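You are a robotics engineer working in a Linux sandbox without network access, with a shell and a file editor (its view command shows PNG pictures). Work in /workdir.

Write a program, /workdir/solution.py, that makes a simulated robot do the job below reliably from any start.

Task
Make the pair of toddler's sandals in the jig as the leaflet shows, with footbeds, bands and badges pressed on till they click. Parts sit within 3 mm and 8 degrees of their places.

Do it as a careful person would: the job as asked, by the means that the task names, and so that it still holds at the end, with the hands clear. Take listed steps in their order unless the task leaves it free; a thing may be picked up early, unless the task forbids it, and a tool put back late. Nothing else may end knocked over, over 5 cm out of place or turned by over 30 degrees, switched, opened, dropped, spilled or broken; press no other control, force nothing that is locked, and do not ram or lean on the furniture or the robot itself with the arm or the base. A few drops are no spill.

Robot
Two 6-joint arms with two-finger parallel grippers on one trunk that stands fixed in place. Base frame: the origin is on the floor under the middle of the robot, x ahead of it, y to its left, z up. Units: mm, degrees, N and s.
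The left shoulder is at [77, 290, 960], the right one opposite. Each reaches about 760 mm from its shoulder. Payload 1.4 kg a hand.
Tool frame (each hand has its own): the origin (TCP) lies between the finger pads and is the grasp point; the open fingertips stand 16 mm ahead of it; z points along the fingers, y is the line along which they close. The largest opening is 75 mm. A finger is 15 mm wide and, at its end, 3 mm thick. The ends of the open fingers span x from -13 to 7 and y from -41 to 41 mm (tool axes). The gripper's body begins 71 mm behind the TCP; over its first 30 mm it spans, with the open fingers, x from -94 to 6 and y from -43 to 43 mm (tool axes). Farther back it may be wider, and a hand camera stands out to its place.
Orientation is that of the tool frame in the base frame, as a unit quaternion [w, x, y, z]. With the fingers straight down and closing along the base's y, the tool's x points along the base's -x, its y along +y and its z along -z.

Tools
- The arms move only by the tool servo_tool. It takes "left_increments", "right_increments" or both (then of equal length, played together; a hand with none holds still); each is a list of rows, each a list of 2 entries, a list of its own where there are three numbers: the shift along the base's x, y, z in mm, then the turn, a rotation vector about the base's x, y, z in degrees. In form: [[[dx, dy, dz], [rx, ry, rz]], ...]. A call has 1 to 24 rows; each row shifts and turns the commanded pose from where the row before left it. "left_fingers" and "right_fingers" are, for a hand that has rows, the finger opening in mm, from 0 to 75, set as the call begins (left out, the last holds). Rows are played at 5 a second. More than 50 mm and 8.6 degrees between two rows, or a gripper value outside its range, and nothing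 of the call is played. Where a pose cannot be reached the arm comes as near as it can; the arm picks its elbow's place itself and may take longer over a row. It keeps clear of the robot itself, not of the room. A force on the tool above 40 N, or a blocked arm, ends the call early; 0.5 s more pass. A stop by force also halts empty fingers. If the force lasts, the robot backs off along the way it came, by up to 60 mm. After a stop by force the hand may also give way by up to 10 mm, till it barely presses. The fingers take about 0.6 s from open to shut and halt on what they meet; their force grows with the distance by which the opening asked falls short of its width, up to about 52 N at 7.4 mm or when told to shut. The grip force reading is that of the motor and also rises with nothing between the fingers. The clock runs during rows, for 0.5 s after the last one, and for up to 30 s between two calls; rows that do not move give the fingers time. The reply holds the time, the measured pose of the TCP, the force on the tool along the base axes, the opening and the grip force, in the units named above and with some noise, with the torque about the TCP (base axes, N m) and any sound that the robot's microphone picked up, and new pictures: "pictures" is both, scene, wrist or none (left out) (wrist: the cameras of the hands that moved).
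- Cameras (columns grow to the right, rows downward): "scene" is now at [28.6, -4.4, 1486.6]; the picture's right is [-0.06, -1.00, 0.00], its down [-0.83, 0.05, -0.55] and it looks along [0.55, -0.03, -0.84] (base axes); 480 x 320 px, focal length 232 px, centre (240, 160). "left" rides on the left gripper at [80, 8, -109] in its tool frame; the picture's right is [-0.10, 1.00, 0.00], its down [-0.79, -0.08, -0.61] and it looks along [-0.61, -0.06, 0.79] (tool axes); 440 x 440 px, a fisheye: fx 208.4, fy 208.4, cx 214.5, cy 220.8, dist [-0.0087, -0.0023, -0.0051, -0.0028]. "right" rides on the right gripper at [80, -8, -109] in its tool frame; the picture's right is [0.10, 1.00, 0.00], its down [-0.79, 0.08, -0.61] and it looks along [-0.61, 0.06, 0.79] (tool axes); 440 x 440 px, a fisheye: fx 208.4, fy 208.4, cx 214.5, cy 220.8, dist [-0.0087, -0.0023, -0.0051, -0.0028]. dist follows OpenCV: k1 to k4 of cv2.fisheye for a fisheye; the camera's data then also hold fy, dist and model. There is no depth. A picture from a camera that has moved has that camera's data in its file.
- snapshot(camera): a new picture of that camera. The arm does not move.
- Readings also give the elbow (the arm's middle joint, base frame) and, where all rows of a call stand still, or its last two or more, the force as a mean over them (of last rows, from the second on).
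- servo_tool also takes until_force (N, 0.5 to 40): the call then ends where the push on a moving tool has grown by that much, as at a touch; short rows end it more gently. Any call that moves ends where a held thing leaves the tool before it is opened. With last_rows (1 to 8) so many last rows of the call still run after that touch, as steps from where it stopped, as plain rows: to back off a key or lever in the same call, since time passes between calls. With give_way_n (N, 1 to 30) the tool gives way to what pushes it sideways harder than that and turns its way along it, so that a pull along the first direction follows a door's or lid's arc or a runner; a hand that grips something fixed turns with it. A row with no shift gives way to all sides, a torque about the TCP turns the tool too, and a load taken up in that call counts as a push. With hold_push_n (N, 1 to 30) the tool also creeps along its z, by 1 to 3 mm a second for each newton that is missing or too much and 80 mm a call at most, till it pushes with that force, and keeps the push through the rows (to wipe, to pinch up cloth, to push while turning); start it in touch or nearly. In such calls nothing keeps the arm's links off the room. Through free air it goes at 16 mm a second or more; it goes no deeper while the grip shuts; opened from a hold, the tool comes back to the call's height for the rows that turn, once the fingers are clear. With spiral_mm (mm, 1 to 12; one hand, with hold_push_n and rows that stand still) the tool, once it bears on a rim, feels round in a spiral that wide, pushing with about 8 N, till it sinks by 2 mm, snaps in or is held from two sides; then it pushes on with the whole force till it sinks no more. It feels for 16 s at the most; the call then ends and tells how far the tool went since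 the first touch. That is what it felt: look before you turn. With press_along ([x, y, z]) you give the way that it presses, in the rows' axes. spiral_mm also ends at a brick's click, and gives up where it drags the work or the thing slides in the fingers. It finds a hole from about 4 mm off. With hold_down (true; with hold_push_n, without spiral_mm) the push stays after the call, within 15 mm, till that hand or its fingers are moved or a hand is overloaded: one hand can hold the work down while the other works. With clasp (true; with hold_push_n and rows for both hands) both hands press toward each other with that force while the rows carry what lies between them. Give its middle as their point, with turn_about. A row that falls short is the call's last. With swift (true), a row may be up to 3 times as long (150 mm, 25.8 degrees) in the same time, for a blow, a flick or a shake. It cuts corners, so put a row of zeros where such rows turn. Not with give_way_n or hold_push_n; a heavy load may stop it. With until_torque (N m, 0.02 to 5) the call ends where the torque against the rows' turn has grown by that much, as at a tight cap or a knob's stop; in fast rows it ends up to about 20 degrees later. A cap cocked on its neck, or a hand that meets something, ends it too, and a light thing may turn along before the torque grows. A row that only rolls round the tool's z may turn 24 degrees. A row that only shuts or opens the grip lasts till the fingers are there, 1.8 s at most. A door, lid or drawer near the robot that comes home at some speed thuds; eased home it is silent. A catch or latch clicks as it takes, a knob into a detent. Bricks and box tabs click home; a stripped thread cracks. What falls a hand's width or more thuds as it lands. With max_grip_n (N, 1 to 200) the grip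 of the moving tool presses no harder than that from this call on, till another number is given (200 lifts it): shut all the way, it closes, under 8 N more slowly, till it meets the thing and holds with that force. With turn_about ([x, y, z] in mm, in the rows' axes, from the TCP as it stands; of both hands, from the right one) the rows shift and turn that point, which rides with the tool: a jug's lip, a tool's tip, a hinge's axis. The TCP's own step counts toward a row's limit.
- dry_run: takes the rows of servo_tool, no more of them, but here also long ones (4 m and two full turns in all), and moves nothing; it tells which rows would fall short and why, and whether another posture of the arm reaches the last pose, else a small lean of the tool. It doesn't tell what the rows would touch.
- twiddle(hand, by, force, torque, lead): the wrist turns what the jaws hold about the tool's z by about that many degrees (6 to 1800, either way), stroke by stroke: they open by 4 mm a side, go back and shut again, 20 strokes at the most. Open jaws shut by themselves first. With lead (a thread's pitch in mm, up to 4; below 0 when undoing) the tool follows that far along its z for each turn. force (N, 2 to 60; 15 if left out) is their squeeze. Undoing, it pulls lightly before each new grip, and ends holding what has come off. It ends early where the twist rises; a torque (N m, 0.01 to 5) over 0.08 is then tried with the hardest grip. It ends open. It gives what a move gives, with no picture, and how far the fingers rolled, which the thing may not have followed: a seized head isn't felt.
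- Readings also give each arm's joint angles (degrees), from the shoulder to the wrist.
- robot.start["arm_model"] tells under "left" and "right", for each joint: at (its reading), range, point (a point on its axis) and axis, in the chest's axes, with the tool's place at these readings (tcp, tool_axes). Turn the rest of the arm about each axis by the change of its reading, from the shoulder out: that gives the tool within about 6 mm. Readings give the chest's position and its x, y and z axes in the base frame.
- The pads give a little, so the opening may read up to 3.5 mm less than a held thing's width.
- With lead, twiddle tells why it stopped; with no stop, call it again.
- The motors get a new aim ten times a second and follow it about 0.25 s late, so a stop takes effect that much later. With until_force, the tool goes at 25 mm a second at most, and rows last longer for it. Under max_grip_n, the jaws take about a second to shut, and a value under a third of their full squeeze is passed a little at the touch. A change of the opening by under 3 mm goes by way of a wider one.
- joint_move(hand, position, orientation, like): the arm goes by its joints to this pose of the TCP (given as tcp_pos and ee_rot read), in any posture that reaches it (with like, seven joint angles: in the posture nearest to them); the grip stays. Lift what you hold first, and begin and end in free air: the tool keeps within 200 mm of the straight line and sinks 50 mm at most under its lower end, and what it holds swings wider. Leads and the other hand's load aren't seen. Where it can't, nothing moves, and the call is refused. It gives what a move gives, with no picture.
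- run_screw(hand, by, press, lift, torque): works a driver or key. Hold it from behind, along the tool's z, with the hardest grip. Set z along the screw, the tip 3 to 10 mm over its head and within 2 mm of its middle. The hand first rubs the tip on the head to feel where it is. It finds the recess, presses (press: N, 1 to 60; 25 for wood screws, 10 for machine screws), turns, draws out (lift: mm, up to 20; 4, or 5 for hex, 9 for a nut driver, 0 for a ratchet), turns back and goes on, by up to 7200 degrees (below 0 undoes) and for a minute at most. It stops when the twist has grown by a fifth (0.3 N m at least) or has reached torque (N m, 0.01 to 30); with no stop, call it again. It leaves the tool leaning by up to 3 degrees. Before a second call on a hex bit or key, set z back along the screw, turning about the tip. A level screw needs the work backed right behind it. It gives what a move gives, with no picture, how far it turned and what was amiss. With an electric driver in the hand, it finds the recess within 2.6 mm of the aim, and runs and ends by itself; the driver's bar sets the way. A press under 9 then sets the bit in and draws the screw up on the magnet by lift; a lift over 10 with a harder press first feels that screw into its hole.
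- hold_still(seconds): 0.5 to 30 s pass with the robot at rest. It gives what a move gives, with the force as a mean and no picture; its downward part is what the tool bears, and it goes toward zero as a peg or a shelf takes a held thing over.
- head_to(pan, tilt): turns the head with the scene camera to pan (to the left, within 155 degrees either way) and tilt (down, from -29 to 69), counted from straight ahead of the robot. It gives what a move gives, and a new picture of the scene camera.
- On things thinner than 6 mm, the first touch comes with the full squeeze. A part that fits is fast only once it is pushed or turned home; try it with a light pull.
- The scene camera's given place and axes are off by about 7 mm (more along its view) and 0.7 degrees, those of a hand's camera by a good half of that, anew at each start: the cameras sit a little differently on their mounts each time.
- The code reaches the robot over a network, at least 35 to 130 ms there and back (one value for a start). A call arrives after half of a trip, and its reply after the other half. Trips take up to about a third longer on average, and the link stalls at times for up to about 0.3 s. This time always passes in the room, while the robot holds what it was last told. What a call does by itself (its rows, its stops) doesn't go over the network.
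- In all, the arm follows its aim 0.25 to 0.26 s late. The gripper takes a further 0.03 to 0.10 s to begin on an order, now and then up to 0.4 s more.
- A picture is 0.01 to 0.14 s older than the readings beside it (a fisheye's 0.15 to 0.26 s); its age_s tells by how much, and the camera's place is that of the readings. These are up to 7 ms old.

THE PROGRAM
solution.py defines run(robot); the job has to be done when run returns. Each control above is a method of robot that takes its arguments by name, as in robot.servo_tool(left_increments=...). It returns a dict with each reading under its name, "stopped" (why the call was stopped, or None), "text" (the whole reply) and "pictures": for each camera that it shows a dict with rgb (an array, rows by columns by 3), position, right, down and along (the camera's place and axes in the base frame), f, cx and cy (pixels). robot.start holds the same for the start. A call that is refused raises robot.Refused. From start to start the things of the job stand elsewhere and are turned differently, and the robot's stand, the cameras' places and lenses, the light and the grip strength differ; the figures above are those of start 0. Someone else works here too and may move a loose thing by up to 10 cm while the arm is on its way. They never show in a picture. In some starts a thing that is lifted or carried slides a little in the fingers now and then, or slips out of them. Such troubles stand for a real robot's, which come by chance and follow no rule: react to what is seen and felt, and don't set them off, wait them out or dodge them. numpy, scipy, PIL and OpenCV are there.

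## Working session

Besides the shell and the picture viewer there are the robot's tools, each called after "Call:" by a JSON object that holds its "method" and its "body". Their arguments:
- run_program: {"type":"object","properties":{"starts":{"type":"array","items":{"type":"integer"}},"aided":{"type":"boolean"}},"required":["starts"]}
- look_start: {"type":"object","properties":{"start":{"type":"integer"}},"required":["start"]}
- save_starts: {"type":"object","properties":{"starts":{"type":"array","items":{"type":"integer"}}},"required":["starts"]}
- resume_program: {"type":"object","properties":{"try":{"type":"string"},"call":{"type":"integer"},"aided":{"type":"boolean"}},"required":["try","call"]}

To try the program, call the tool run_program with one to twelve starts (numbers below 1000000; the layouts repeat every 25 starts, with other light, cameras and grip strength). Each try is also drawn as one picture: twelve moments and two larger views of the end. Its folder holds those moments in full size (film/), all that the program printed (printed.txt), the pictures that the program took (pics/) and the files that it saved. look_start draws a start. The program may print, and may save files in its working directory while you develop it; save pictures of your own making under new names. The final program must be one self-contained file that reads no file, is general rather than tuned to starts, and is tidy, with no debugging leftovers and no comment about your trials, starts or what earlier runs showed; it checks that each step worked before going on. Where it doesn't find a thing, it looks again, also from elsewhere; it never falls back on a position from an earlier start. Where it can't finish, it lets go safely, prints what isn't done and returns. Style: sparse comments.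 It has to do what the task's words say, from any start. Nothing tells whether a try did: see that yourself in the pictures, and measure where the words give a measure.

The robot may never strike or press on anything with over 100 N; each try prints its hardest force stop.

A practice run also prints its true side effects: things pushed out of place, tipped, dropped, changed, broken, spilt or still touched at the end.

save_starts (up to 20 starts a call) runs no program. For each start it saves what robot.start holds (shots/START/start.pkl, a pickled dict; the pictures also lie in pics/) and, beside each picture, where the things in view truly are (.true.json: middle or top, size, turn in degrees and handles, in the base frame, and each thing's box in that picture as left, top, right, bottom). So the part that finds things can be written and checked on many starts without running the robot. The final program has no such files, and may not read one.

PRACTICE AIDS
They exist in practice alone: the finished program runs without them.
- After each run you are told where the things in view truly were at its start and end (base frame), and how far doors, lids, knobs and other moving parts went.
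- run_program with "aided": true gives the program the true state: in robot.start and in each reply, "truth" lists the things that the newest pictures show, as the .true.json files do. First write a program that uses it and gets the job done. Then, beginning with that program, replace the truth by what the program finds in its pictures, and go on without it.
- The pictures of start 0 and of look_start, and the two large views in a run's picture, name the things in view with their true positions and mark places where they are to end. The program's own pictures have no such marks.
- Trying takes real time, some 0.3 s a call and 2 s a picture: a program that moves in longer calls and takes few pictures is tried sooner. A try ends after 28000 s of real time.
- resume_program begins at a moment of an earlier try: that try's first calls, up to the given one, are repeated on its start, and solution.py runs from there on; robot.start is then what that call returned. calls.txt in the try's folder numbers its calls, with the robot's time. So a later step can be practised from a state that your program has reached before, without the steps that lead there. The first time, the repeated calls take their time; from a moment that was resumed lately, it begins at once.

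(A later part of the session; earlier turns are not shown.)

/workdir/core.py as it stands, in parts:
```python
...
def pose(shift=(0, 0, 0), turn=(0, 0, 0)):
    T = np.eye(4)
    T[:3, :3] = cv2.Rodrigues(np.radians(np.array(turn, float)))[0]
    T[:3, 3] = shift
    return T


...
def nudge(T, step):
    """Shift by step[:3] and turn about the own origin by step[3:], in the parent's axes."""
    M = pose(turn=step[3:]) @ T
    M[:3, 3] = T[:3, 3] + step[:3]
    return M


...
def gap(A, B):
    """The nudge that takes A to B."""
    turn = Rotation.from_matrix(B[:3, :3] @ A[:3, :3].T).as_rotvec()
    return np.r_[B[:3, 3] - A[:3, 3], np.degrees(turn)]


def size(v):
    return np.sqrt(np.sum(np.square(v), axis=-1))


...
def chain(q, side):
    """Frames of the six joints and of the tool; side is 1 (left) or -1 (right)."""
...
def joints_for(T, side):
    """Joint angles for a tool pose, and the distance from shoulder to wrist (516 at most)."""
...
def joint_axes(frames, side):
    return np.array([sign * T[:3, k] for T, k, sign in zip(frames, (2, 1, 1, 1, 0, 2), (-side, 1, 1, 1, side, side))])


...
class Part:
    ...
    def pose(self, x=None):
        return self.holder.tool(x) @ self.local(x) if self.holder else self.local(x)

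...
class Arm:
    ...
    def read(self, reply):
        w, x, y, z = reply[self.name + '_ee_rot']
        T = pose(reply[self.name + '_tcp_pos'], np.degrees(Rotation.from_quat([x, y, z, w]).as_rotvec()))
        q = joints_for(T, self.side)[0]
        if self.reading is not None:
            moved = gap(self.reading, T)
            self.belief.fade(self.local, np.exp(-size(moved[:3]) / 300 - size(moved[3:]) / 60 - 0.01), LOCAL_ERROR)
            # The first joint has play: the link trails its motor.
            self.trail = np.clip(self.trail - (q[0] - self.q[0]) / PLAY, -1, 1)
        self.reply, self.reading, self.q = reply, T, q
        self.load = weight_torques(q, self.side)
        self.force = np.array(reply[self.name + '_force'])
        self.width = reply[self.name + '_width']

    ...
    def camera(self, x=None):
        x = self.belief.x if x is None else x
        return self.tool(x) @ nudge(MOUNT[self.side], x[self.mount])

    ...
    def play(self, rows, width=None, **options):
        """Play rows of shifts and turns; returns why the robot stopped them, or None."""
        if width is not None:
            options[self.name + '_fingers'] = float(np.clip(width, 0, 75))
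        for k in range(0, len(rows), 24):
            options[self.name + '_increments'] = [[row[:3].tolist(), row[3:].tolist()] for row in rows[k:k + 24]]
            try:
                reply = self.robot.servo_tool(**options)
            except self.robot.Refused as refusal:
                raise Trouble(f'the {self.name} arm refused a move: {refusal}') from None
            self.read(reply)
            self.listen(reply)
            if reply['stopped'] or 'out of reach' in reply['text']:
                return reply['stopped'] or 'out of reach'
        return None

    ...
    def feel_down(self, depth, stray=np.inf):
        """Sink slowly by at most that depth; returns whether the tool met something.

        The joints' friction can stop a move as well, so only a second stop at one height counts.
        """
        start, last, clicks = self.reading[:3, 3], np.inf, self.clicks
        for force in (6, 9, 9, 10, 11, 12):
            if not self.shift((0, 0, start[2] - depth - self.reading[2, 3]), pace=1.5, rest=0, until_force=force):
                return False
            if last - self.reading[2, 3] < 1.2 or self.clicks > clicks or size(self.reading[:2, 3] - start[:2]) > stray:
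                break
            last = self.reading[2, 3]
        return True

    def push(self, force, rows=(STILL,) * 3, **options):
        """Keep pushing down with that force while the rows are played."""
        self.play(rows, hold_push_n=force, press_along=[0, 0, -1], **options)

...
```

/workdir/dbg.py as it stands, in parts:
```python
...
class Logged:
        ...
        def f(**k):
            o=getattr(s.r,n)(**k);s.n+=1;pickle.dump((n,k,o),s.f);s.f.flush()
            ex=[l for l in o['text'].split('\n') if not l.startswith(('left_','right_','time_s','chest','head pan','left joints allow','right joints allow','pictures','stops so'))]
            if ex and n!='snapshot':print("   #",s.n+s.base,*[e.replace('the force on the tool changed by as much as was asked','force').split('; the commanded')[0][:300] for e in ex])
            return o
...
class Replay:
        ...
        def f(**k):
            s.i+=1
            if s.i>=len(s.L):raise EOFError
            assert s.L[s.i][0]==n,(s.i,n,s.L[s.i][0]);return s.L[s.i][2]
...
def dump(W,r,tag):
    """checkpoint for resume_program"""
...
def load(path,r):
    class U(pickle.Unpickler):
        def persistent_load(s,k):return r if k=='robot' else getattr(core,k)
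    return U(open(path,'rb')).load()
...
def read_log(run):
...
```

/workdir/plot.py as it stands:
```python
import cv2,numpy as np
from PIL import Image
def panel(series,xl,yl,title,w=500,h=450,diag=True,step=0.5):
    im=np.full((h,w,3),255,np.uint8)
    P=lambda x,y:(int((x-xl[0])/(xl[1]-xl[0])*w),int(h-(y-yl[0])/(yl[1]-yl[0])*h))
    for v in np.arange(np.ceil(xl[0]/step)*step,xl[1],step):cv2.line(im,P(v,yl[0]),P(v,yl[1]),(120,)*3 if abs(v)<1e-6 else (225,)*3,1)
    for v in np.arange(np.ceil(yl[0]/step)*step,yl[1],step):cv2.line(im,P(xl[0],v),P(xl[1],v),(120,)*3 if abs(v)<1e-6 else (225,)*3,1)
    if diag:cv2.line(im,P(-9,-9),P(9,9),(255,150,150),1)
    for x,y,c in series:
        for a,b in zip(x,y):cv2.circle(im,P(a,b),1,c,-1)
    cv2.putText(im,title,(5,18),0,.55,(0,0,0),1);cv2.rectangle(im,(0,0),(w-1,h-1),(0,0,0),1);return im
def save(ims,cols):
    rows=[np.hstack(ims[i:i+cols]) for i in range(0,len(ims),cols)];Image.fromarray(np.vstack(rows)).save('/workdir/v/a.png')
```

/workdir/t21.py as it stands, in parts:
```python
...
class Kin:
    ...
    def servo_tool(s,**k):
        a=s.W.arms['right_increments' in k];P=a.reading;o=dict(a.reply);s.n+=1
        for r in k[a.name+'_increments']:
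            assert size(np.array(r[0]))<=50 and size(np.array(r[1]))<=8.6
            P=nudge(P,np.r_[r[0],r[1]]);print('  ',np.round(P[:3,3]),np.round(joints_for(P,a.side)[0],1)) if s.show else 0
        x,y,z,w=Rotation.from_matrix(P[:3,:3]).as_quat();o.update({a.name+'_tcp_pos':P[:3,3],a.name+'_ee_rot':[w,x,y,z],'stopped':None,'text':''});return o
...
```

View /workdir/v/a.png

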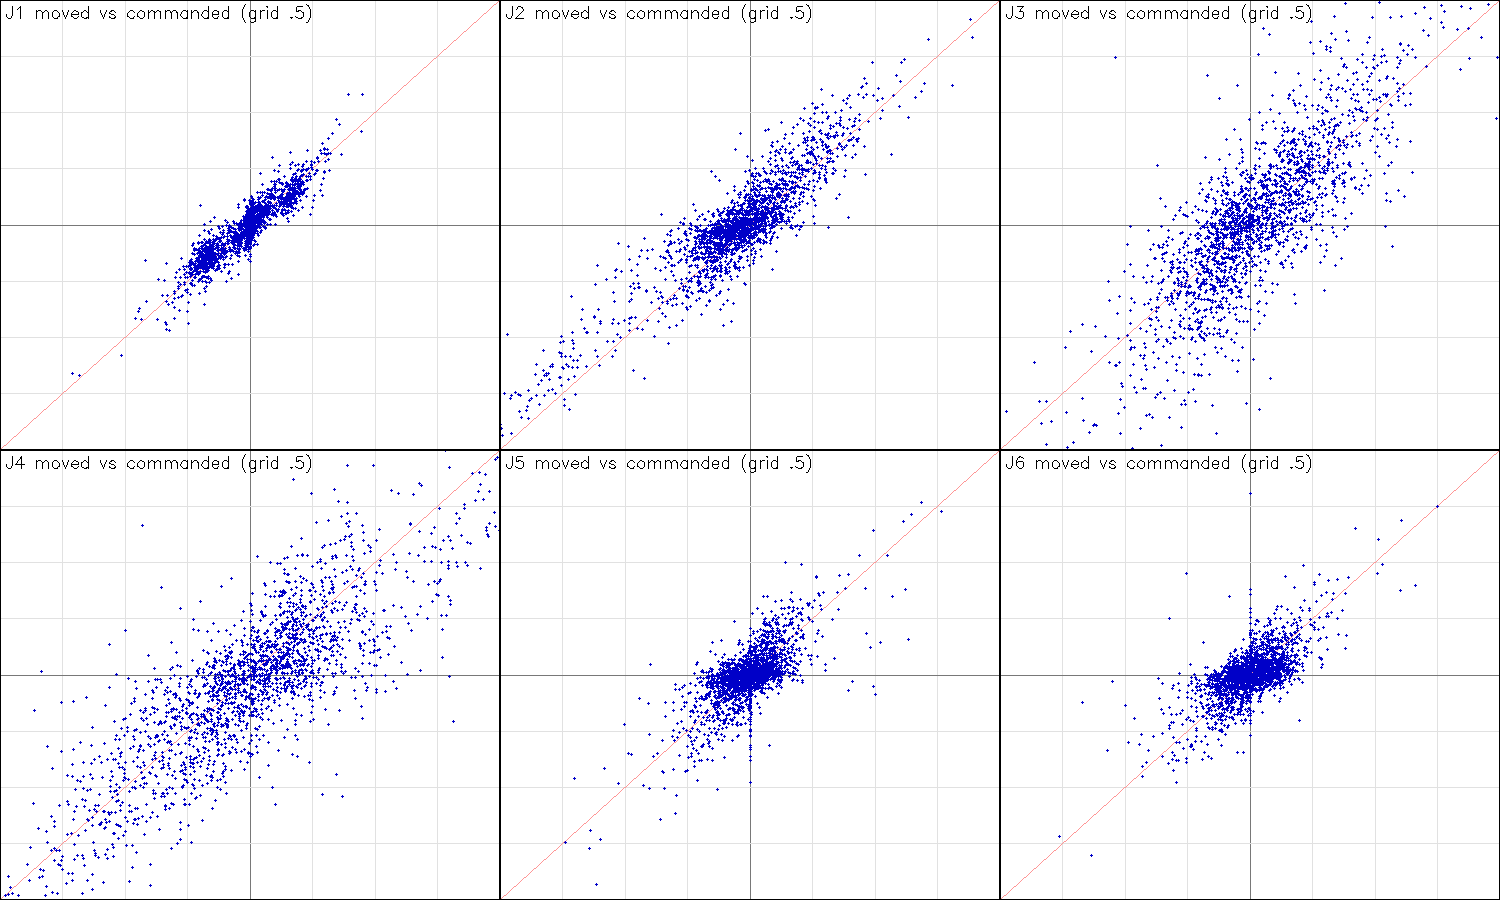

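```bash
cd /workdir; export OMP_NUM_THREADS=1; cat > t41.py <<'EOF'
"""joint-level response to free moves: lag before/after"""
from dbg import *
def Tof(o,a):
    w,x,y,z=o[a+'_ee_rot'];return pose(o[a+'_tcp_pos'],np.degrees(Rotation.from_quat([x,y,z,w]).as_rotvec()))
def tau(o,a,s):
    q=joints_for(Tof(o,a),s)[0];fr=chain(q,s);ax=joint_axes(fr,s);p=np.array([T[:3,3] for T in fr]);F=np.r_[o[a+'_force'],o[a+'_torque']]
    return np.array([ax[j]@(F[3:]+np.cross(p[6]-p[j],F[:3])/1000) for j in range(6)])
R=[]
for d in sorted(glob.glob('runs/02[4-9]_start*')):
    run=d.split('/')[1].replace('start','')
    try:L,base=read_log(run)
    except Exception:continue
    if base:continue
    for a,s in(('left',1),('right',-1)):
        po=L[0][2];C=Tof(po,a);pk=None
        for i,(n,k,o) in enumerate(L[1:],1):
            if a+'_increments' in k:
                T=Tof(o,a);rows=np.array([r[0]+r[1] for r in k[a+'_increments']]);q=lambda M:joints_for(M,s)[0]
                if o['stopped'] or 'hold_push_n' in k or 'out of reach' in o['text']:C=T;pk=None
                else:
                    C0=C
                    for r in rows:C=nudge(C,r)
                    r=dict(run=run,a=a,i=i,n=len(rows),c0=q(C0),c=q(C),q0=q(Tof(po,a)),q=q(T),big=np.abs(rows.sum(0)[:3]).max(),uf=k.get('until_force',0),t0=tau(po,a,s),t=tau(o,a,s),prev=pk,dt=o['time_s']-po['time_s'],fing=a+'_fingers' in k)
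                    R.append(r);pk=len(R)-1
                po=o
pickle.dump(R,open('/tmp/R.pk','wb'));print(len(R))
EOF
python3 t41.py; python3 - <<'EOF'
import pickle,numpy as np
from plot import *
np.set_printoptions(precision=2,suppress=True,linewidth=200)
A=pickle.load(open('/tmp/R.pk','rb'));R=[r for r in A if r['big']<12 and r['n']==3 and r['prev'] is not None and not r['uf']]
G=lambda k,R=R:np.array([r[k] for r in R]);dc=G('c')-G('c0');dq=G('q')-G('q0');t0=G('t0');t=G('t');P=[A[r['prev']] for r in R];pdc=G('c',P)-G('c0',P);pdq=G('q',P)-G('q0',P)
print(len(R));ims=[]
for j in range(6):
    y=dq[:,j]-dc[:,j]
    for name,X in(('dc',[dc[:,j]]),('tau0',[t0[:,j]]),('dc,tau0',[dc[:,j],t0[:,j]]),('dc,tau0,prev',[dc[:,j],t0[:,j],np.tanh(dc[:,j]*6),np.tanh(pdq[:,j]*6),np.clip(pdq[:,j]-pdc[:,j],-1,1)]),('dtau',[t[:,j]-t0[:,j]])):
        X=np.array(X+[np.ones(len(y))]).T;b=np.linalg.lstsq(X,y,rcond=None)[0];print(j+1,name,b,'sd',y.std().round(3),'->',(y-X@b).std().round(3))
    ims.append(panel([(t0[:,j],y,(0,0,200))],(-2,2),(-1.5,1.5),f'J{j+1} excess vs torque before',diag=False))
save(ims,3)
EOF
```

```text
6248
1430
1 dc [-0.09  0.  ] sd 0.095 -> 0.092
1 tau0 [-0.03  0.01] sd 0.095 -> 0.094
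1 dc,tau0 [-0.08 -0.03  0.  ] sd 0.095 -> 0.092
1 dc,tau0,prev [-0.13 -0.02 -0.02  0.02 -0.29  0.  ] sd 0.095 -> 0.088
1 dtau [0.01 0.01] sd 0.095 -> 0.094
2 dc [-0.04  0.06] sd 0.192 -> 0.191
2 tau0 [0.   0.06] sd 0.192 -> 0.192
2 dc,tau0 [-0.04  0.    0.06] sd 0.192 -> 0.191
2 dc,tau0,prev [ 0.01 -0.01 -0.06  0.08 -0.03  0.03] sd 0.192 -> 0.18
2 dtau [0.05 0.05] sd 0.192 -> 0.187
3 dc [ 0.06 -0.02] sd 0.403 -> 0.399
3 tau0 [-0.   -0.02] sd 0.403 -> 0.403
3 dc,tau0 [ 0.07 -0.02 -0.02] sd 0.403 -> 0.399
3 dc,tau0,prev [-0.01 -0.03 -0.05  0.02 -0.35 -0.03] sd 0.403 -> 0.386
3 dtau [-0.11 -0.01] sd 0.403 -> 0.385
4 dc [-0.   -0.02] sd 0.406 -> 0.406
4 tau0 [-0.03 -0.02] sd 0.406 -> 0.406
4 dc,tau0 [-0.01 -0.04 -0.02] sd 0.406 -> 0.405
4 dc,tau0,prev [ 0.03 -0.07 -0.1   0.1   0.03  0.  ] sd 0.406 -> 0.391
4 dtau [ 0.09 -0.02] sd 0.406 -> 0.399
5 dc [-0.14  0.01] sd 0.19 -> 0.187
5 tau0 [-0.12  0.01] sd 0.19 -> 0.189
5 dc,tau0 [-0.15 -0.13  0.01] sd 0.19 -> 0.186
5 dc,tau0,prev [ 0.1  -0.07 -0.05  0.07  0.17  0.01] sd 0.19 -> 0.174
5 dtau [0.05 0.01] sd 0.19 -> 0.19
6 dc [-0.3  0. ] sd 0.177 -> 0.162
6 tau0 [-0.38 -0.  ] sd 0.177 -> 0.174
6 dc,tau0 [-0.3  -0.38 -0.  ] sd 0.177 -> 0.159
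6 dc,tau0,prev [-0.23 -0.19 -0.08  0.08 -0.16  0.  ] sd 0.177 -> 0.147
6 dtau [0.24 0.  ] sd 0.177 -> 0.175
```

View /workdir/v/a.png

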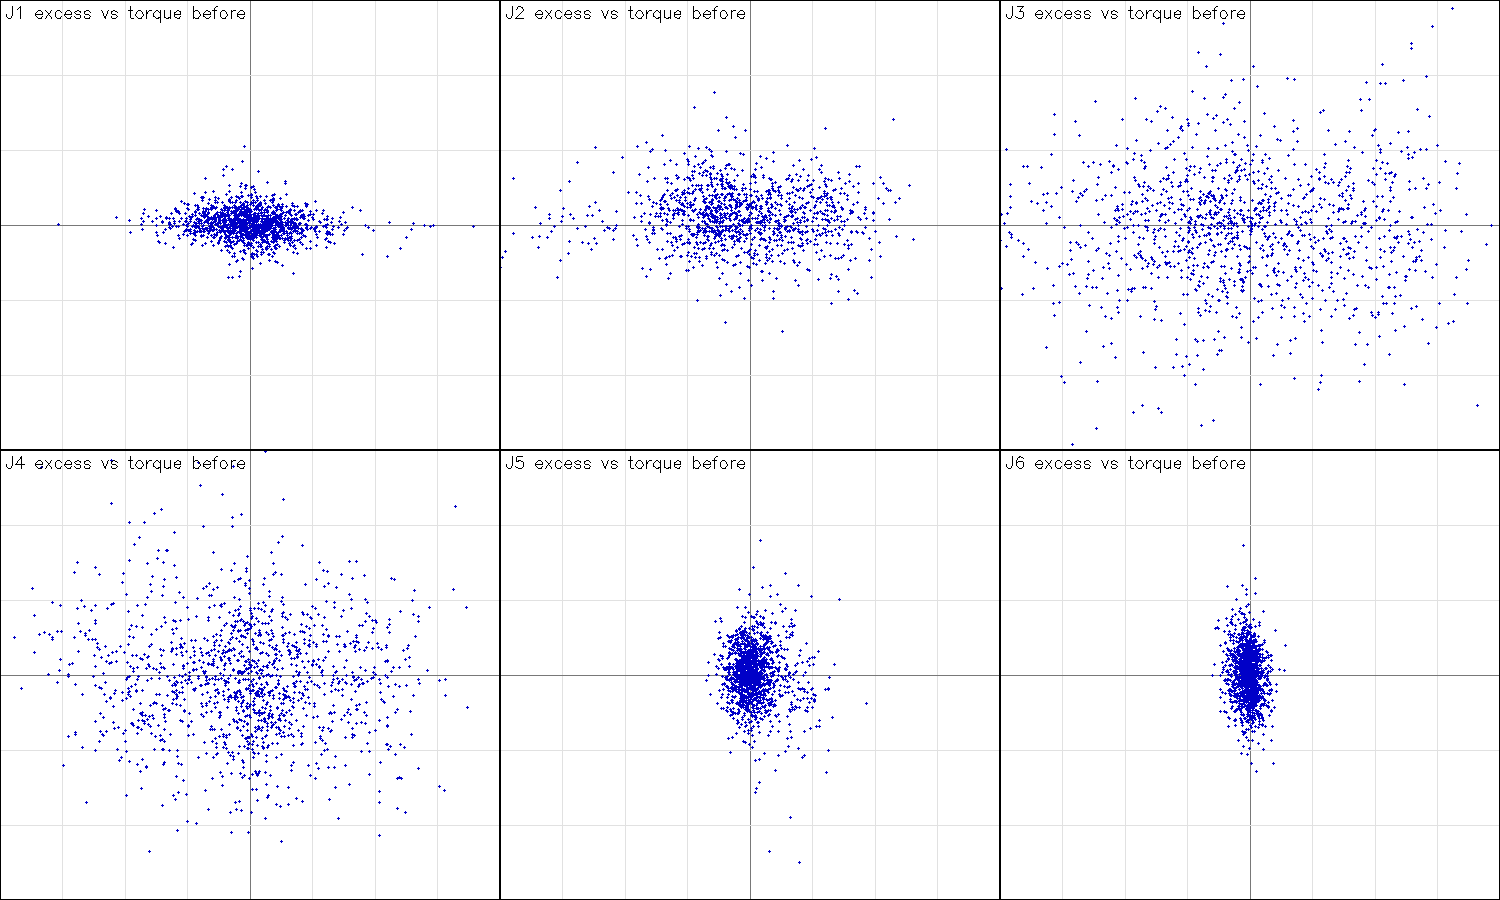

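```bash
cd /workdir; export OMP_NUM_THREADS=1; python3 - <<'EOF'
from dbg import *
A=pickle.load(open('/tmp/R.pk','rb'))
for r in A:
    s=1 if r['a']=='left' else -1;f=lambda q:chain(q,s)[-1]
    r['dc']=gap(f(r['c0']),f(r['c']))[:3];r['dq']=gap(f(r['q0']),f(r['q']))[:3];az=np.radians(-s*r['q'][0]);e=r['dq']-r['dc']
    r['e']=np.array([e[0]*np.cos(az)+e[1]*np.sin(az),-e[0]*np.sin(az)+e[1]*np.cos(az),e[2]]);r['m']=size(r['dc'])
R=[r for r in A if r['prev'] is not None]
for lo,hi in((0,.01),(.01,1),(1,1.5),(1.5,2),(2,3),(3,4),(4,6),(6,9),(9,14),(14,30)):
    for uf in(0,1):
        E=np.array([r['e'] for r in R if lo<=r['m']<hi and bool(r['uf'])==uf and r['n']<=4])
        if len(E)>10:print(lo,hi,'uf',uf,len(E),'mean',E.mean(0),'sd',E.std(0))
for run in sorted({r['run'] for r in R}):
    print(run,*[f"{a} {np.array([r['e'] for r in R if r['run']==run and r['a']==a and 0.5<r['m']<8] or [[0,0,0]]).std(0)}" for a in('left','right')])
EOF
```

```text
0 0.01 uf 0 392 mean [ 0.09 -0.07  0.09] sd [0.74 0.64 0.7 ]
0.01 1 uf 0 44 mean [ 0.06  0.01 -0.18] sd [0.79 0.53 1.4 ]
1 1.5 uf 0 140 mean [ 0.07  0.02 -0.44] sd [1.03 0.56 1.18]
1.5 2 uf 0 232 mean [-0.12  0.03 -0.58] sd [1.02 0.58 1.17]
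2 3 uf 0 377 mean [ 0.02  0.01 -0.45] sd [1.07 0.58 1.21]
3 4 uf 0 342 mean [ 0.26  0.01 -0.15] sd [1.15 0.66 1.5 ]
4 6 uf 0 227 mean [ 0.11  0.14 -0.33] sd [1.2  0.66 1.45]
6 9 uf 0 78 mean [-0.4  -0.06 -0.37] sd [2.02 0.71 1.9 ]
9 14 uf 0 14 mean [-1.76 -0.75 -1.2 ] sd [2.73 1.84 3.56]
9 14 uf 1 88 mean [-0.32 -0.    1.01] sd [1.41 0.79 1.57]
14 30 uf 0 674 mean [-0.75 -0.08 -2.61] sd [3.05 0.97 2.51]
14 30 uf 1 774 mean [-0.29 -0.01  0.23] sd [0.96 0.77 1.37]
024_125 left [0.9  0.28 1.25] right [0.57 0.41 1.04]
024_126 left [0. 0. 0.] right [0.39 0.4  0.58]
024_130 left [1.57 0.77 1.53] right [1.08 0.54 1.  ]
024_132 left [1.13 0.36 1.78] right [0.33 0.84 0.73]
024_134 left [1.01 0.57 1.56] right [0.96 0.71 1.17]
024_135 left [0.98 0.48 1.15] right [0.8  0.4  0.96]
024_136 left [0. 0. 0.] right [0.15 0.06 0.01]
024_139 left [1.15 0.68 1.19] right [1.17 0.75 1.09]
024_141 left [0.9  0.61 1.  ] right [0.82 0.48 0.85]
024_144 left [1.17 0.69 1.62] right [0.88 0.65 1.49]
024_146 left [0.99 0.57 1.11] right [0.76 0.42 1.54]
024_149 left [1.33 0.64 2.99] right [1.24 0.66 1.76]
025_150 left [1.03 0.66 1.68] right [0.82 0.5  1.09]
025_151 left [1.41 0.45 1.6 ] right [0.45 0.28 0.14]
025_152 left [0.7  0.48 0.96] right [1.09 0.57 0.97]
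025_155 left [1.07 0.55 1.09] right [0.82 0.62 1.1 ]
025_157 left [0.83 0.53 0.79] right [0.58 0.59 0.8 ]
025_158 left [0.99 0.53 1.22] right [1.64 0.46 2.52]
025_160 left [0.8  0.54 0.85] right [0.69 0.49 0.9 ]
025_161 left [0.65 0.42 0.6 ] right [1.04 0.6  2.  ]
025_163 left [1.25 0.74 1.35] right [1.32 0.53 1.47]
025_168 left [0.91 0.7  0.95] right [1.01 0.66 1.17]
025_171 left [0.64 0.54 0.76] right [0.93 0.58 1.69]
025_174 left [0.9  0.54 1.38] right [0.81 0.39 1.03]
```

```bash
cd /workdir; cat > t42.py <<'EOF'
import glob,re,sys,collections,numpy as np
S=collections.defaultdict(lambda:[0,0])
for f in sorted(sum([glob.glob(f'runs/{r}_start*/out.txt') for r in sys.argv[1:]],[])):
    name=None;seq=[]
    def flush():
        global seq
        if seq:
            k=name.split()[-1];S[k][0]+=1
            if len(seq)>1:S[k][1]+=1;print(f[5:17].replace('start',''),name,lean,'|',' | '.join(seq)[:230])
        seq=[]
    for l in open(f):
        m=re.match(r'plan (.*) (left|right) (-?\d+) ',l)
        if m:flush();name,lean=m[1],m[2][0]+m[3]
        m=re.match(r'   miss \[([^\]]*)\] (\S+) \[[^\]]*\] (-?\d+)',l)
        if m:e=np.array(m[1].split(),float);seq.append(f'{e[0]:.1f},{e[1]:.1f} p{float(m[2]):.1f} t{e[4]:.0f} c{m[3]}')
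    flush()
print(dict(S))
EOF
python3 t42.py 022 024 025
```

```text
022_31/ right high band r12 | -0.7,0.1 p9.3 t0 c0 | -0.8,0.8 p7.8 t0 c0 | -0.8,1.9 p6.8 t-0 c0 | -0.1,0.8 p-3.1 t-0 c1
022_42/ left low band l12 | 1.1,-0.8 p11.5 t-0 c0 | 1.4,1.0 p9.5 t-1 c0 | 1.7,1.2 p8.5 t-1 c0 | -1.1,0.7 p-2.3 t0 c1
022_45/ left light module l12 | 1.7,-0.8 p7.0 t-0 c0 | 0.9,-0.1 p-0.7 t-0 c0
022_47/ left footbed l20 | 1.7,0.1 p10.2 t-0 c0 | 2.8,2.0 p11.8 t-2 c0 | -2.6,0.8 p1.4 t0 c0 | -1.9,-0.1 p1.5 t-0 c0
024_130 left sole r34 | 0.7,-0.2 p3.0 t-1 c0 | 1.2,-0.4 p-0.9 t-0 c0
024_130 left low band l34 | 2.7,1.8 p4.8 t-1 c0 | 5.5,2.5 p3.4 t-7 c0 | 6.2,3.0 p3.0 t-7 c0 | 5.9,1.2 p2.5 t-7 c0 | 2.5,-0.8 p8.6 t-0 c0 | 2.0,0.5 p8.8 t-8 c0 | -0.8,3.5 p-4.9 t-0 c0 | -0.5,3.0 p-4.3 t-0 c0 | 3.4,0.1 p5.7 t-1 c0 | 5.8,1.3 p4.4 t-6 c0 | 6.4,2
024_130 left low band l34 | 2.0,0.8 p5.2 t-1 c0 | 4.5,1.4 p3.3 t-5 c0 | 5.4,1.7 p2.4 t-5 c0 | 5.2,-0.2 p2.4 t-5 c0 | 4.2,-0.4 p13.5 t-1 c0 | 1.0,-3.5 p9.9 t-6 c0 | -1.4,3.6 p-5.0 t-0 c0 | -1.3,3.0 p-4.6 t-0 c0 | 4.0,0.7 p6.0 t-1 c0 | 6.2,3.2 p3.5 t-5 c0 | 8.
024_130 left low band l34 | 5.1,1.1 p17.8 t-1 c0 | 2.7,-2.7 p17.6 t-1 c0 | 2.2,3.3 p14.4 t-1 c0 | -0.3,1.3 p14.5 t0 c0 | 6.0,1.1 p17.8 t-2 c0 | 3.0,-1.1 p15.6 t-2 c0 | 0.4,1.8 p14.1 t-0 c0 | 0.6,1.5 p14.1 t-0 c0 | 2.8,-0.9 p16.8 t-1 c0 | 3.4,2.0 p15.5 t-5 c0
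024_130 left low band l34 | 4.1,0.7 p16.4 t-1 c0 | 3.9,0.2 p14.8 t-4 c0 | 2.8,3.7 p12.6 t-1 c0 | 2.3,1.7 p12.2 t-0 c0 | 3.9,-0.8 p16.6 t-1 c0 | 1.8,-2.2 p16.4 t-5 c0 | 1.5,3.1 p11.9 t-0 c0 | 2.7,1.7 p12.7 t-1 c0 | 3.4,-1.1 p15.7 t-1 c0 | 3.9,-1.9 p14.9 t-6 c
024_130 left low band l34 | 12.8,-12.0 p-2.2 t-3 c0 | 9.8,-12.5 p-14.5 t-9 c0 | 11.0,-12.4 p-15.4 t-9 c0 | 12.0,-14.3 p-15.8 t-9 c0 | -1.2,-0.3 p-18.7 t1 c0 | 3.3,-0.8 p-23.5 t-7 c0 | 5.0,1.5 p-25.7 t-8 c0 | 5.0,-0.1 p-25.7 t-8 c0
024_130 left low band l34 | -2.3,1.4 p-7.0 t0 c0 | 0.9,4.2 p-22.6 t-4 c0 | 0.9,4.4 p-23.7 t-4 c0 | 1.1,3.9 p-23.9 t-4 c0 | -0.7,1.4 p-17.4 t0 c0 | 1.4,1.0 p-23.5 t-8 c0 | 2.9,3.3 p-25.2 t-9 c0 | 2.6,2.1 p-25.4 t-9 c0
024_130 left low band l34 | -0.9,0.5 p-15.0 t0 c0 | 0.8,3.6 p-22.7 t-5 c0 | 1.7,4.1 p-23.7 t-5 c0 | 1.6,3.7 p-24.1 t-5 c0 | 0.8,0.9 p-17.2 t-0 c0 | 2.0,-0.1 p-23.5 t-9 c0 | 4.0,2.5 p-25.3 t-10 c0 | 3.8,1.4 p-26.3 t-9 c0
024_134 right low band r12 | -2.8,0.1 p9.9 t0 c0 | -0.5,0.7 p-1.1 t2 c1
024_135 left light module l12 | -0.9,0.8 p10.7 t0 c0 | -1.9,0.8 p10.9 t-1 c0 | -1.5,0.7 p13.0 t-0 c0 | -1.6,0.4 p12.8 t-1 c0 | -0.0,-0.3 p13.8 t-0 c0 | -0.3,0.1 p14.0 t-1 c0
024_135 left squeaker l12 | 1.4,0.1 p8.0 t-0 c0 | -0.3,0.3 p0.4 t-1 c0
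024_144 left footbed l12 | 0.8,-0.9 p8.4 t-0 c0 | -1.0,-0.3 p1.0 t-0 c1
024_144 right low band r12 | 2.2,0.9 p10.3 t-0 c0 | -0.2,0.7 p-1.6 t1 c1
024_149 right sole r20 | 0.7,-0.4 p3.0 t-1 c0 | 0.4,-0.7 p0.0 t0 c0
025_150 left squeaker l34 | 3.4,-1.4 p7.5 t-1 c0 | 0.6,-0.1 p-1.6 t-1 c0
025_155 left sole r34 | 0.3,-0.5 p3.2 t-1 c0 | 0.2,-0.2 p-0.5 t0 c0
025_155 right high band r20 | -0.8,-0.4 p9.6 t0 c0 | 0.8,0.6 p-2.0 t0 c1
025_158 left heel cushion l49 | 0.0,-0.8 p5.9 t-0 c0 | -0.4,-0.5 p1.7 t-3 c0
025_158 left high band l28 | -0.0,1.7 p9.8 t-0 c0 | 2.3,1.1 p-1.1 t-1 c1
025_158 right high band r12 | -0.4,0.2 p10.1 t0 c0 | 1.6,0.1 p-1.7 t-1 c1
025_160 left star badge l4 | -0.1,-0.6 p0.4 t0 c0 | -0.3,-0.6 p0.0 t0 c0
025_161 right light module r45 | 0.7,0.5 p4.3 t-1 c0 | -1.4,3.0 p4.8 t-8 c0
025_163 right low band r12 | -1.8,0.2 p10.4 t0 c0 | -0.9,-0.1 p-2.4 t-1 c0 | -1.1,-0.3 p-3.6 t-1 c0 | -1.1,-0.4 p-4.0 t-1 c0
025_168 left sole r20 | -0.3,-1.4 p3.6 t0 c0 | 0.4,-2.1 p4.9 t-1 c0 | 0.5,-0.1 p1.9 t0 c0
025_168 left light module l28 | 1.1,-1.1 p8.5 t-1 c0 | 1.5,-0.4 p8.3 t-5 c0
025_168 left heel cushion l40 | 0.8,-0.9 p6.6 t-0 c0 | -0.9,0.8 p0.8 t-1 c0
025_174 left light module l49 | -0.7,0.7 p6.2 t-0 c0 | -0.7,1.8 p0.7 t-0 c0
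025_174 left heel cushion l45 | -0.7,-0.6 p5.2 t-0 c0 | -1.9,-0.2 p-0.1 t-1 c0
025_174 left footbed l34 | -0.2,1.6 p4.5 t0 c0 | 1.2,3.2 p1.0 t-0 c1
025_174 left star badge l40 | 0.3,0.2 p1.5 t-0 c0 | 1.3,1.5 p1.0 t-0 c0
025_174 right flower badge r28 | 1.0,-0.2 p1.2 t-0 c0 | 0.9,-0.2 p0.2 t-0 c0
{'sole': [60, 4], 'module': [57, 5], 'squeaker': [51, 2], 'cushion': [50, 3], 'footbed': [48, 3], 'band': [86, 15], 'badge': [31, 3]}
```

```bash
cd /workdir
cat > solution.py <<'EOF'
import numpy as np
def run(robot):
    Z=[[0,0,0],[0,0,0]]
    def go(tag,rows,full=False,**k):
        o=robot.servo_tool(right_increments=rows,**k)
        print(tag,o['time_s'],o['right_tcp_pos'],o['right_ee_rot'],o['right_force'],o['right_torque'],o.get('heard'),o['stopped'],[k for k in o if 'comm' in k]);
        if full:print(o['text'])
        return o
    go('feel',[[[0,0,-1.5],[0,0,0]]]*20,until_force=6)
    go('spiral',[Z],True,hold_push_n=9,press_along=[0,0,-1],spiral_mm=3)
    print(robot.dry_run(right_increments=[Z]))
    print(robot.dry_run(right_increments=[[[500,0,0],[0,0,0]]]))
    go('relax',[Z]*8,True,give_way_n=1)
    go('relax',[Z]*8,give_way_n=1)
    go('open',[Z],right_fingers=75)
    go('up',[[[0,0,15],[0,0,0]]]*2+[Z]*2)
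EOF
```

```text
(no output)
```

Call:
{"method": "resume_program", "body": {"try": "025_start163", "call": 398, "aided": true}}

```text
start 163: the program ran to its end; ended at 731 s after 8 calls; force stops 1, the hardest at 50 N; side effects: none; picture: runs/026_start163/film.png
truly, at the start (base frame, mm): left sandal sole middle [571.0, 123.0, 752.0], turned 84.0 degrees; heel cushion middle [407.0, 327.0, 748.0], turned 106.0 degrees; squeaker middle [425.0, 405.0, 748.0], turned -37.0 degrees; light module middle [302.0, 322.0, 748.0], turned -80.0 degrees; right sandal sole middle [560.0, -213.0, 752.0], turned -85.0 degrees; heel cushion middle [418.0, -411.0, 748.0], turned -23.0 degrees; squeaker middle [478.0, -407.0, 748.0], turned 33.0 degrees; light module middle [366.0, -414.0, 748.0], turned 32.0 degrees; left sandal footbed middle [574.0, 266.0, 747.0], turned -73.0 degrees; orange low sandal band middle [523.0, 375.0, 763.0], turned 164.0 degrees; teal high sandal band middle [275.0, 390.0, 769.0], turned -96.0 degrees; yellow star badge middle [315.0, -81.0, 759.0], turned -90.0 degrees; right sandal footbed middle [539.0, -325.0, 747.0], turned -84.0 degrees; teal low sandal band middle [301.0, -223.0, 763.0], turned -4.0 degrees; orange high sandal band middle [381.0, -334.0, 769.0], turned 66.0 degrees; purple flower badge middle [315.0, -20.0, 759.0], turned -90.0 degrees
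truly, at the end (base frame, mm): left sandal sole middle [492.0, 11.0, 764.0], turned -90.0 degrees; heel cushion middle [437.0, 11.0, 771.0], turned 72.0 degrees; squeaker middle [483.0, 10.0, 771.0], turned -84.0 degrees; light module middle [529.0, 11.0, 771.0], turned -90.0 degrees; right sandal sole middle [492.0, -112.0, 764.0], turned -90.0 degrees; squeaker middle [482.0, -112.0, 771.0], turned 76.0 degrees; light module middle [528.0, -112.0, 771.0], turned 90.0 degrees; left sandal footbed middle [492.0, 11.0, 777.0], turned -90.0 degrees; orange low sandal band middle [526.0, 11.0, 796.0], turned 89.0 degrees; teal high sandal band middle [275.0, 390.0, 769.0], turned -96.0 degrees; yellow star badge middle [315.0, -81.0, 759.0], turned -90.0 degrees; right sandal footbed middle [492.0, -112.0, 777.0], turned -90.0 degrees; teal low sandal band middle [527.0, -112.0, 796.0], turned -90.0 degrees; orange high sandal band middle [381.0, -334.0, 769.0], turned 66.0 degrees; purple flower badge middle [315.0, -20.0, 759.0], turned -90.0 degrees; leaflet middle [781.0, -99.0, 873.0], turned -90.0 degrees
8.0, 173.0, 14.0], 'yaw': -90.0, 'tilt': 0, 'foot_top_z': [770.0, 784.0]}, {'name': 'orange low sandal band', 'centre': [526.0, 11.0, 796.0], 'size': [69.0, 28.0, 45.0], 'yaw': 89.0, 'tilt': 0, 'foot_top_z': [773.0, 818.0]}, {'name': 'teal high sandal band', 'centre': [275.0, 390.0, 769.0], 'size': [60.0, 28.0, 57.0], 'yaw': -96.0, 'tilt': 0, 'foot_top_z': [740.0, 797.0]}, {'name': 'yellow star badge', 'centre': [315.0, -81.0, 759.0], 'size': [20.0, 21.0, 16.0], 'yaw': -90.0, 'tilt': 0, 'foot_top_z': [751.0, 767.0]}, {'name': 'right sandal footbed', 'centre': [492.0, -112.0, 777.0], 'size': [78.0, 173.0, 14.0], 'yaw': -90.0, 'tilt': 0, 'foot_top_z': [770.0, 784.0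]}, {'name': 'teal low sandal band', 'centre': [527.0, -112.0, 795.0], 'size': [69.0, 28.0, 45.0], 'yaw': -90.0, 'tilt': 0, 'foot_top_z': [773.0, 818.0]}, {'name': 'orange high sandal band', 'centre': [381.0, -334.0, 769.0], 'size': [60.0, 28.0, 57.0], 'yaw': 66.0, 'tilt': 0, 'foot_top_z': [740.0, 797.0]}, {'name': 'purple flower badge', 'centre': [315.0, -20.0, 759.0], 'size': [22.0, 20.0, 16.0], 'yaw': -90.0, 'tilt': 0, 'foot_top_z': [751.0, 767.0]}], 'pictures': {}}
relax 725.0 [519.8, -108.3, 803.9] [0.134, 0.007, 0.991, 0.019] [-3.2, -1.5, 8.4] [-0.05, -0.18, -0.02] None None []
time_s: 725.0
left_tcp_pos: [264.1, 343.4, 1023.2]
left_ee_rot: [0.032, -0.118, 0.992, -0.013]
left_force: [0.5, 0.3, 0.1]
left_mean force: [-0.22, 0.18, -0.03]
left_torque: [0.01, -0.02, 0.0]
left_width: 75.1
left_gripper_force: 0.1
left_joint angles: [-13.6, -6.7, 0.0, 100.6, 82.6, 88.1, 0.0]
left_elbow: [50.0, 297.1, 1222.0]
right_tcp_pos: [519.8, -108.3, 803.9]
right_ee_rot: [0.134, 0.007, 0.991, 0.019]
right_force: [-3.2, -1.5, 8.4]
right_mean force: [1.36, 0.45, 9.24]
right_torque: [-0.05, -0.18, -0.02]
right_width: 67.5
right_gripper_force: 60.1
right_joint angles: [21.9, 53.5, 0.0, 66.3, 45.1, 93.7, 22.2]
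right_elbow: [275.0, -212.9, 1117.1]
right joints allow a turn about the tool's z of: [90.0, -140.0]
chest position: [-0.0, -0.1, 960.2]
chest axes: [[1.0, 0.0, 0.0002], [0.0, 1.0, 0.0], [-0.0002, 0.0, 1.0]]
head pan, tilt: [-0.3, 59.9]
stops so far: 1, the hardest at 50 N
relax 727.2 [519.8, -108.3, 803.9] [0.134, 0.007, 0.991, 0.019] [-2.0, -1.4, 8.6] [-0.07, -0.14, 0.01] None None []
open 729.2 [521.1, -108.4, 806.0] [0.137, 0.007, 0.99, 0.019] [-0.2, -0.4, 0.4] [-0.01, 0.0, 0.01] None None []
up 730.5 [513.1, -110.8, 825.4] [0.116, 0.005, 0.993, 0.014] [-0.8, -1.0, -1.1] [-0.04, -0.04, -0.01] None None []
```

```bash
cd /workdir; ls; wc -l src/*.py
```

```text
__pycache__
ba.pkl
ba.py
build.py
calls.py
close.pkl
col.py
core.py
dbg.py
dev.py
ed.py
ev.py
ev_new.txt
ev_old.txt
evall.sh
everr.py
evs.py
evv.py
exp.py
fing.py
frozen
jig1.pkl
jig1.py
kin.py
lag.py
lg.sh
med_left.npy
med_right.npy
mont.py
pics
plantest.py
plot.py
r24.txt
rec.py
rec_old.py
resume.txt
rob.py
runs
shots
show.py
sol_dev.py
solution.py
src
src_old1
start0
t1.py
t10.py
t11.py
t12.py
t13.py
t14.py
t15.py
t16.py
t17.py
t18.py
t19.py
t2.py
t20.py
t21.py
t22.py
t23.py
t24.py
t25.py
t26.py
t27.py
t28.py
t29.py
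t3.py
t30.py
t31.py
t32.py
t4.py
t40.py
t41.py
t42.py
t5.py
t6.py
t7.py
t8.py
t9.py
tab.py
v
vis.py
  154 src/a_geom.py
  205 src/b_models.py
  314 src/c_vision.py
  237 src/d_arm.py
   79 src/e_parts.py
  317 src/f_bench.py
  131 src/g_plan.py
  348 src/h_work.py
 1785 total
```

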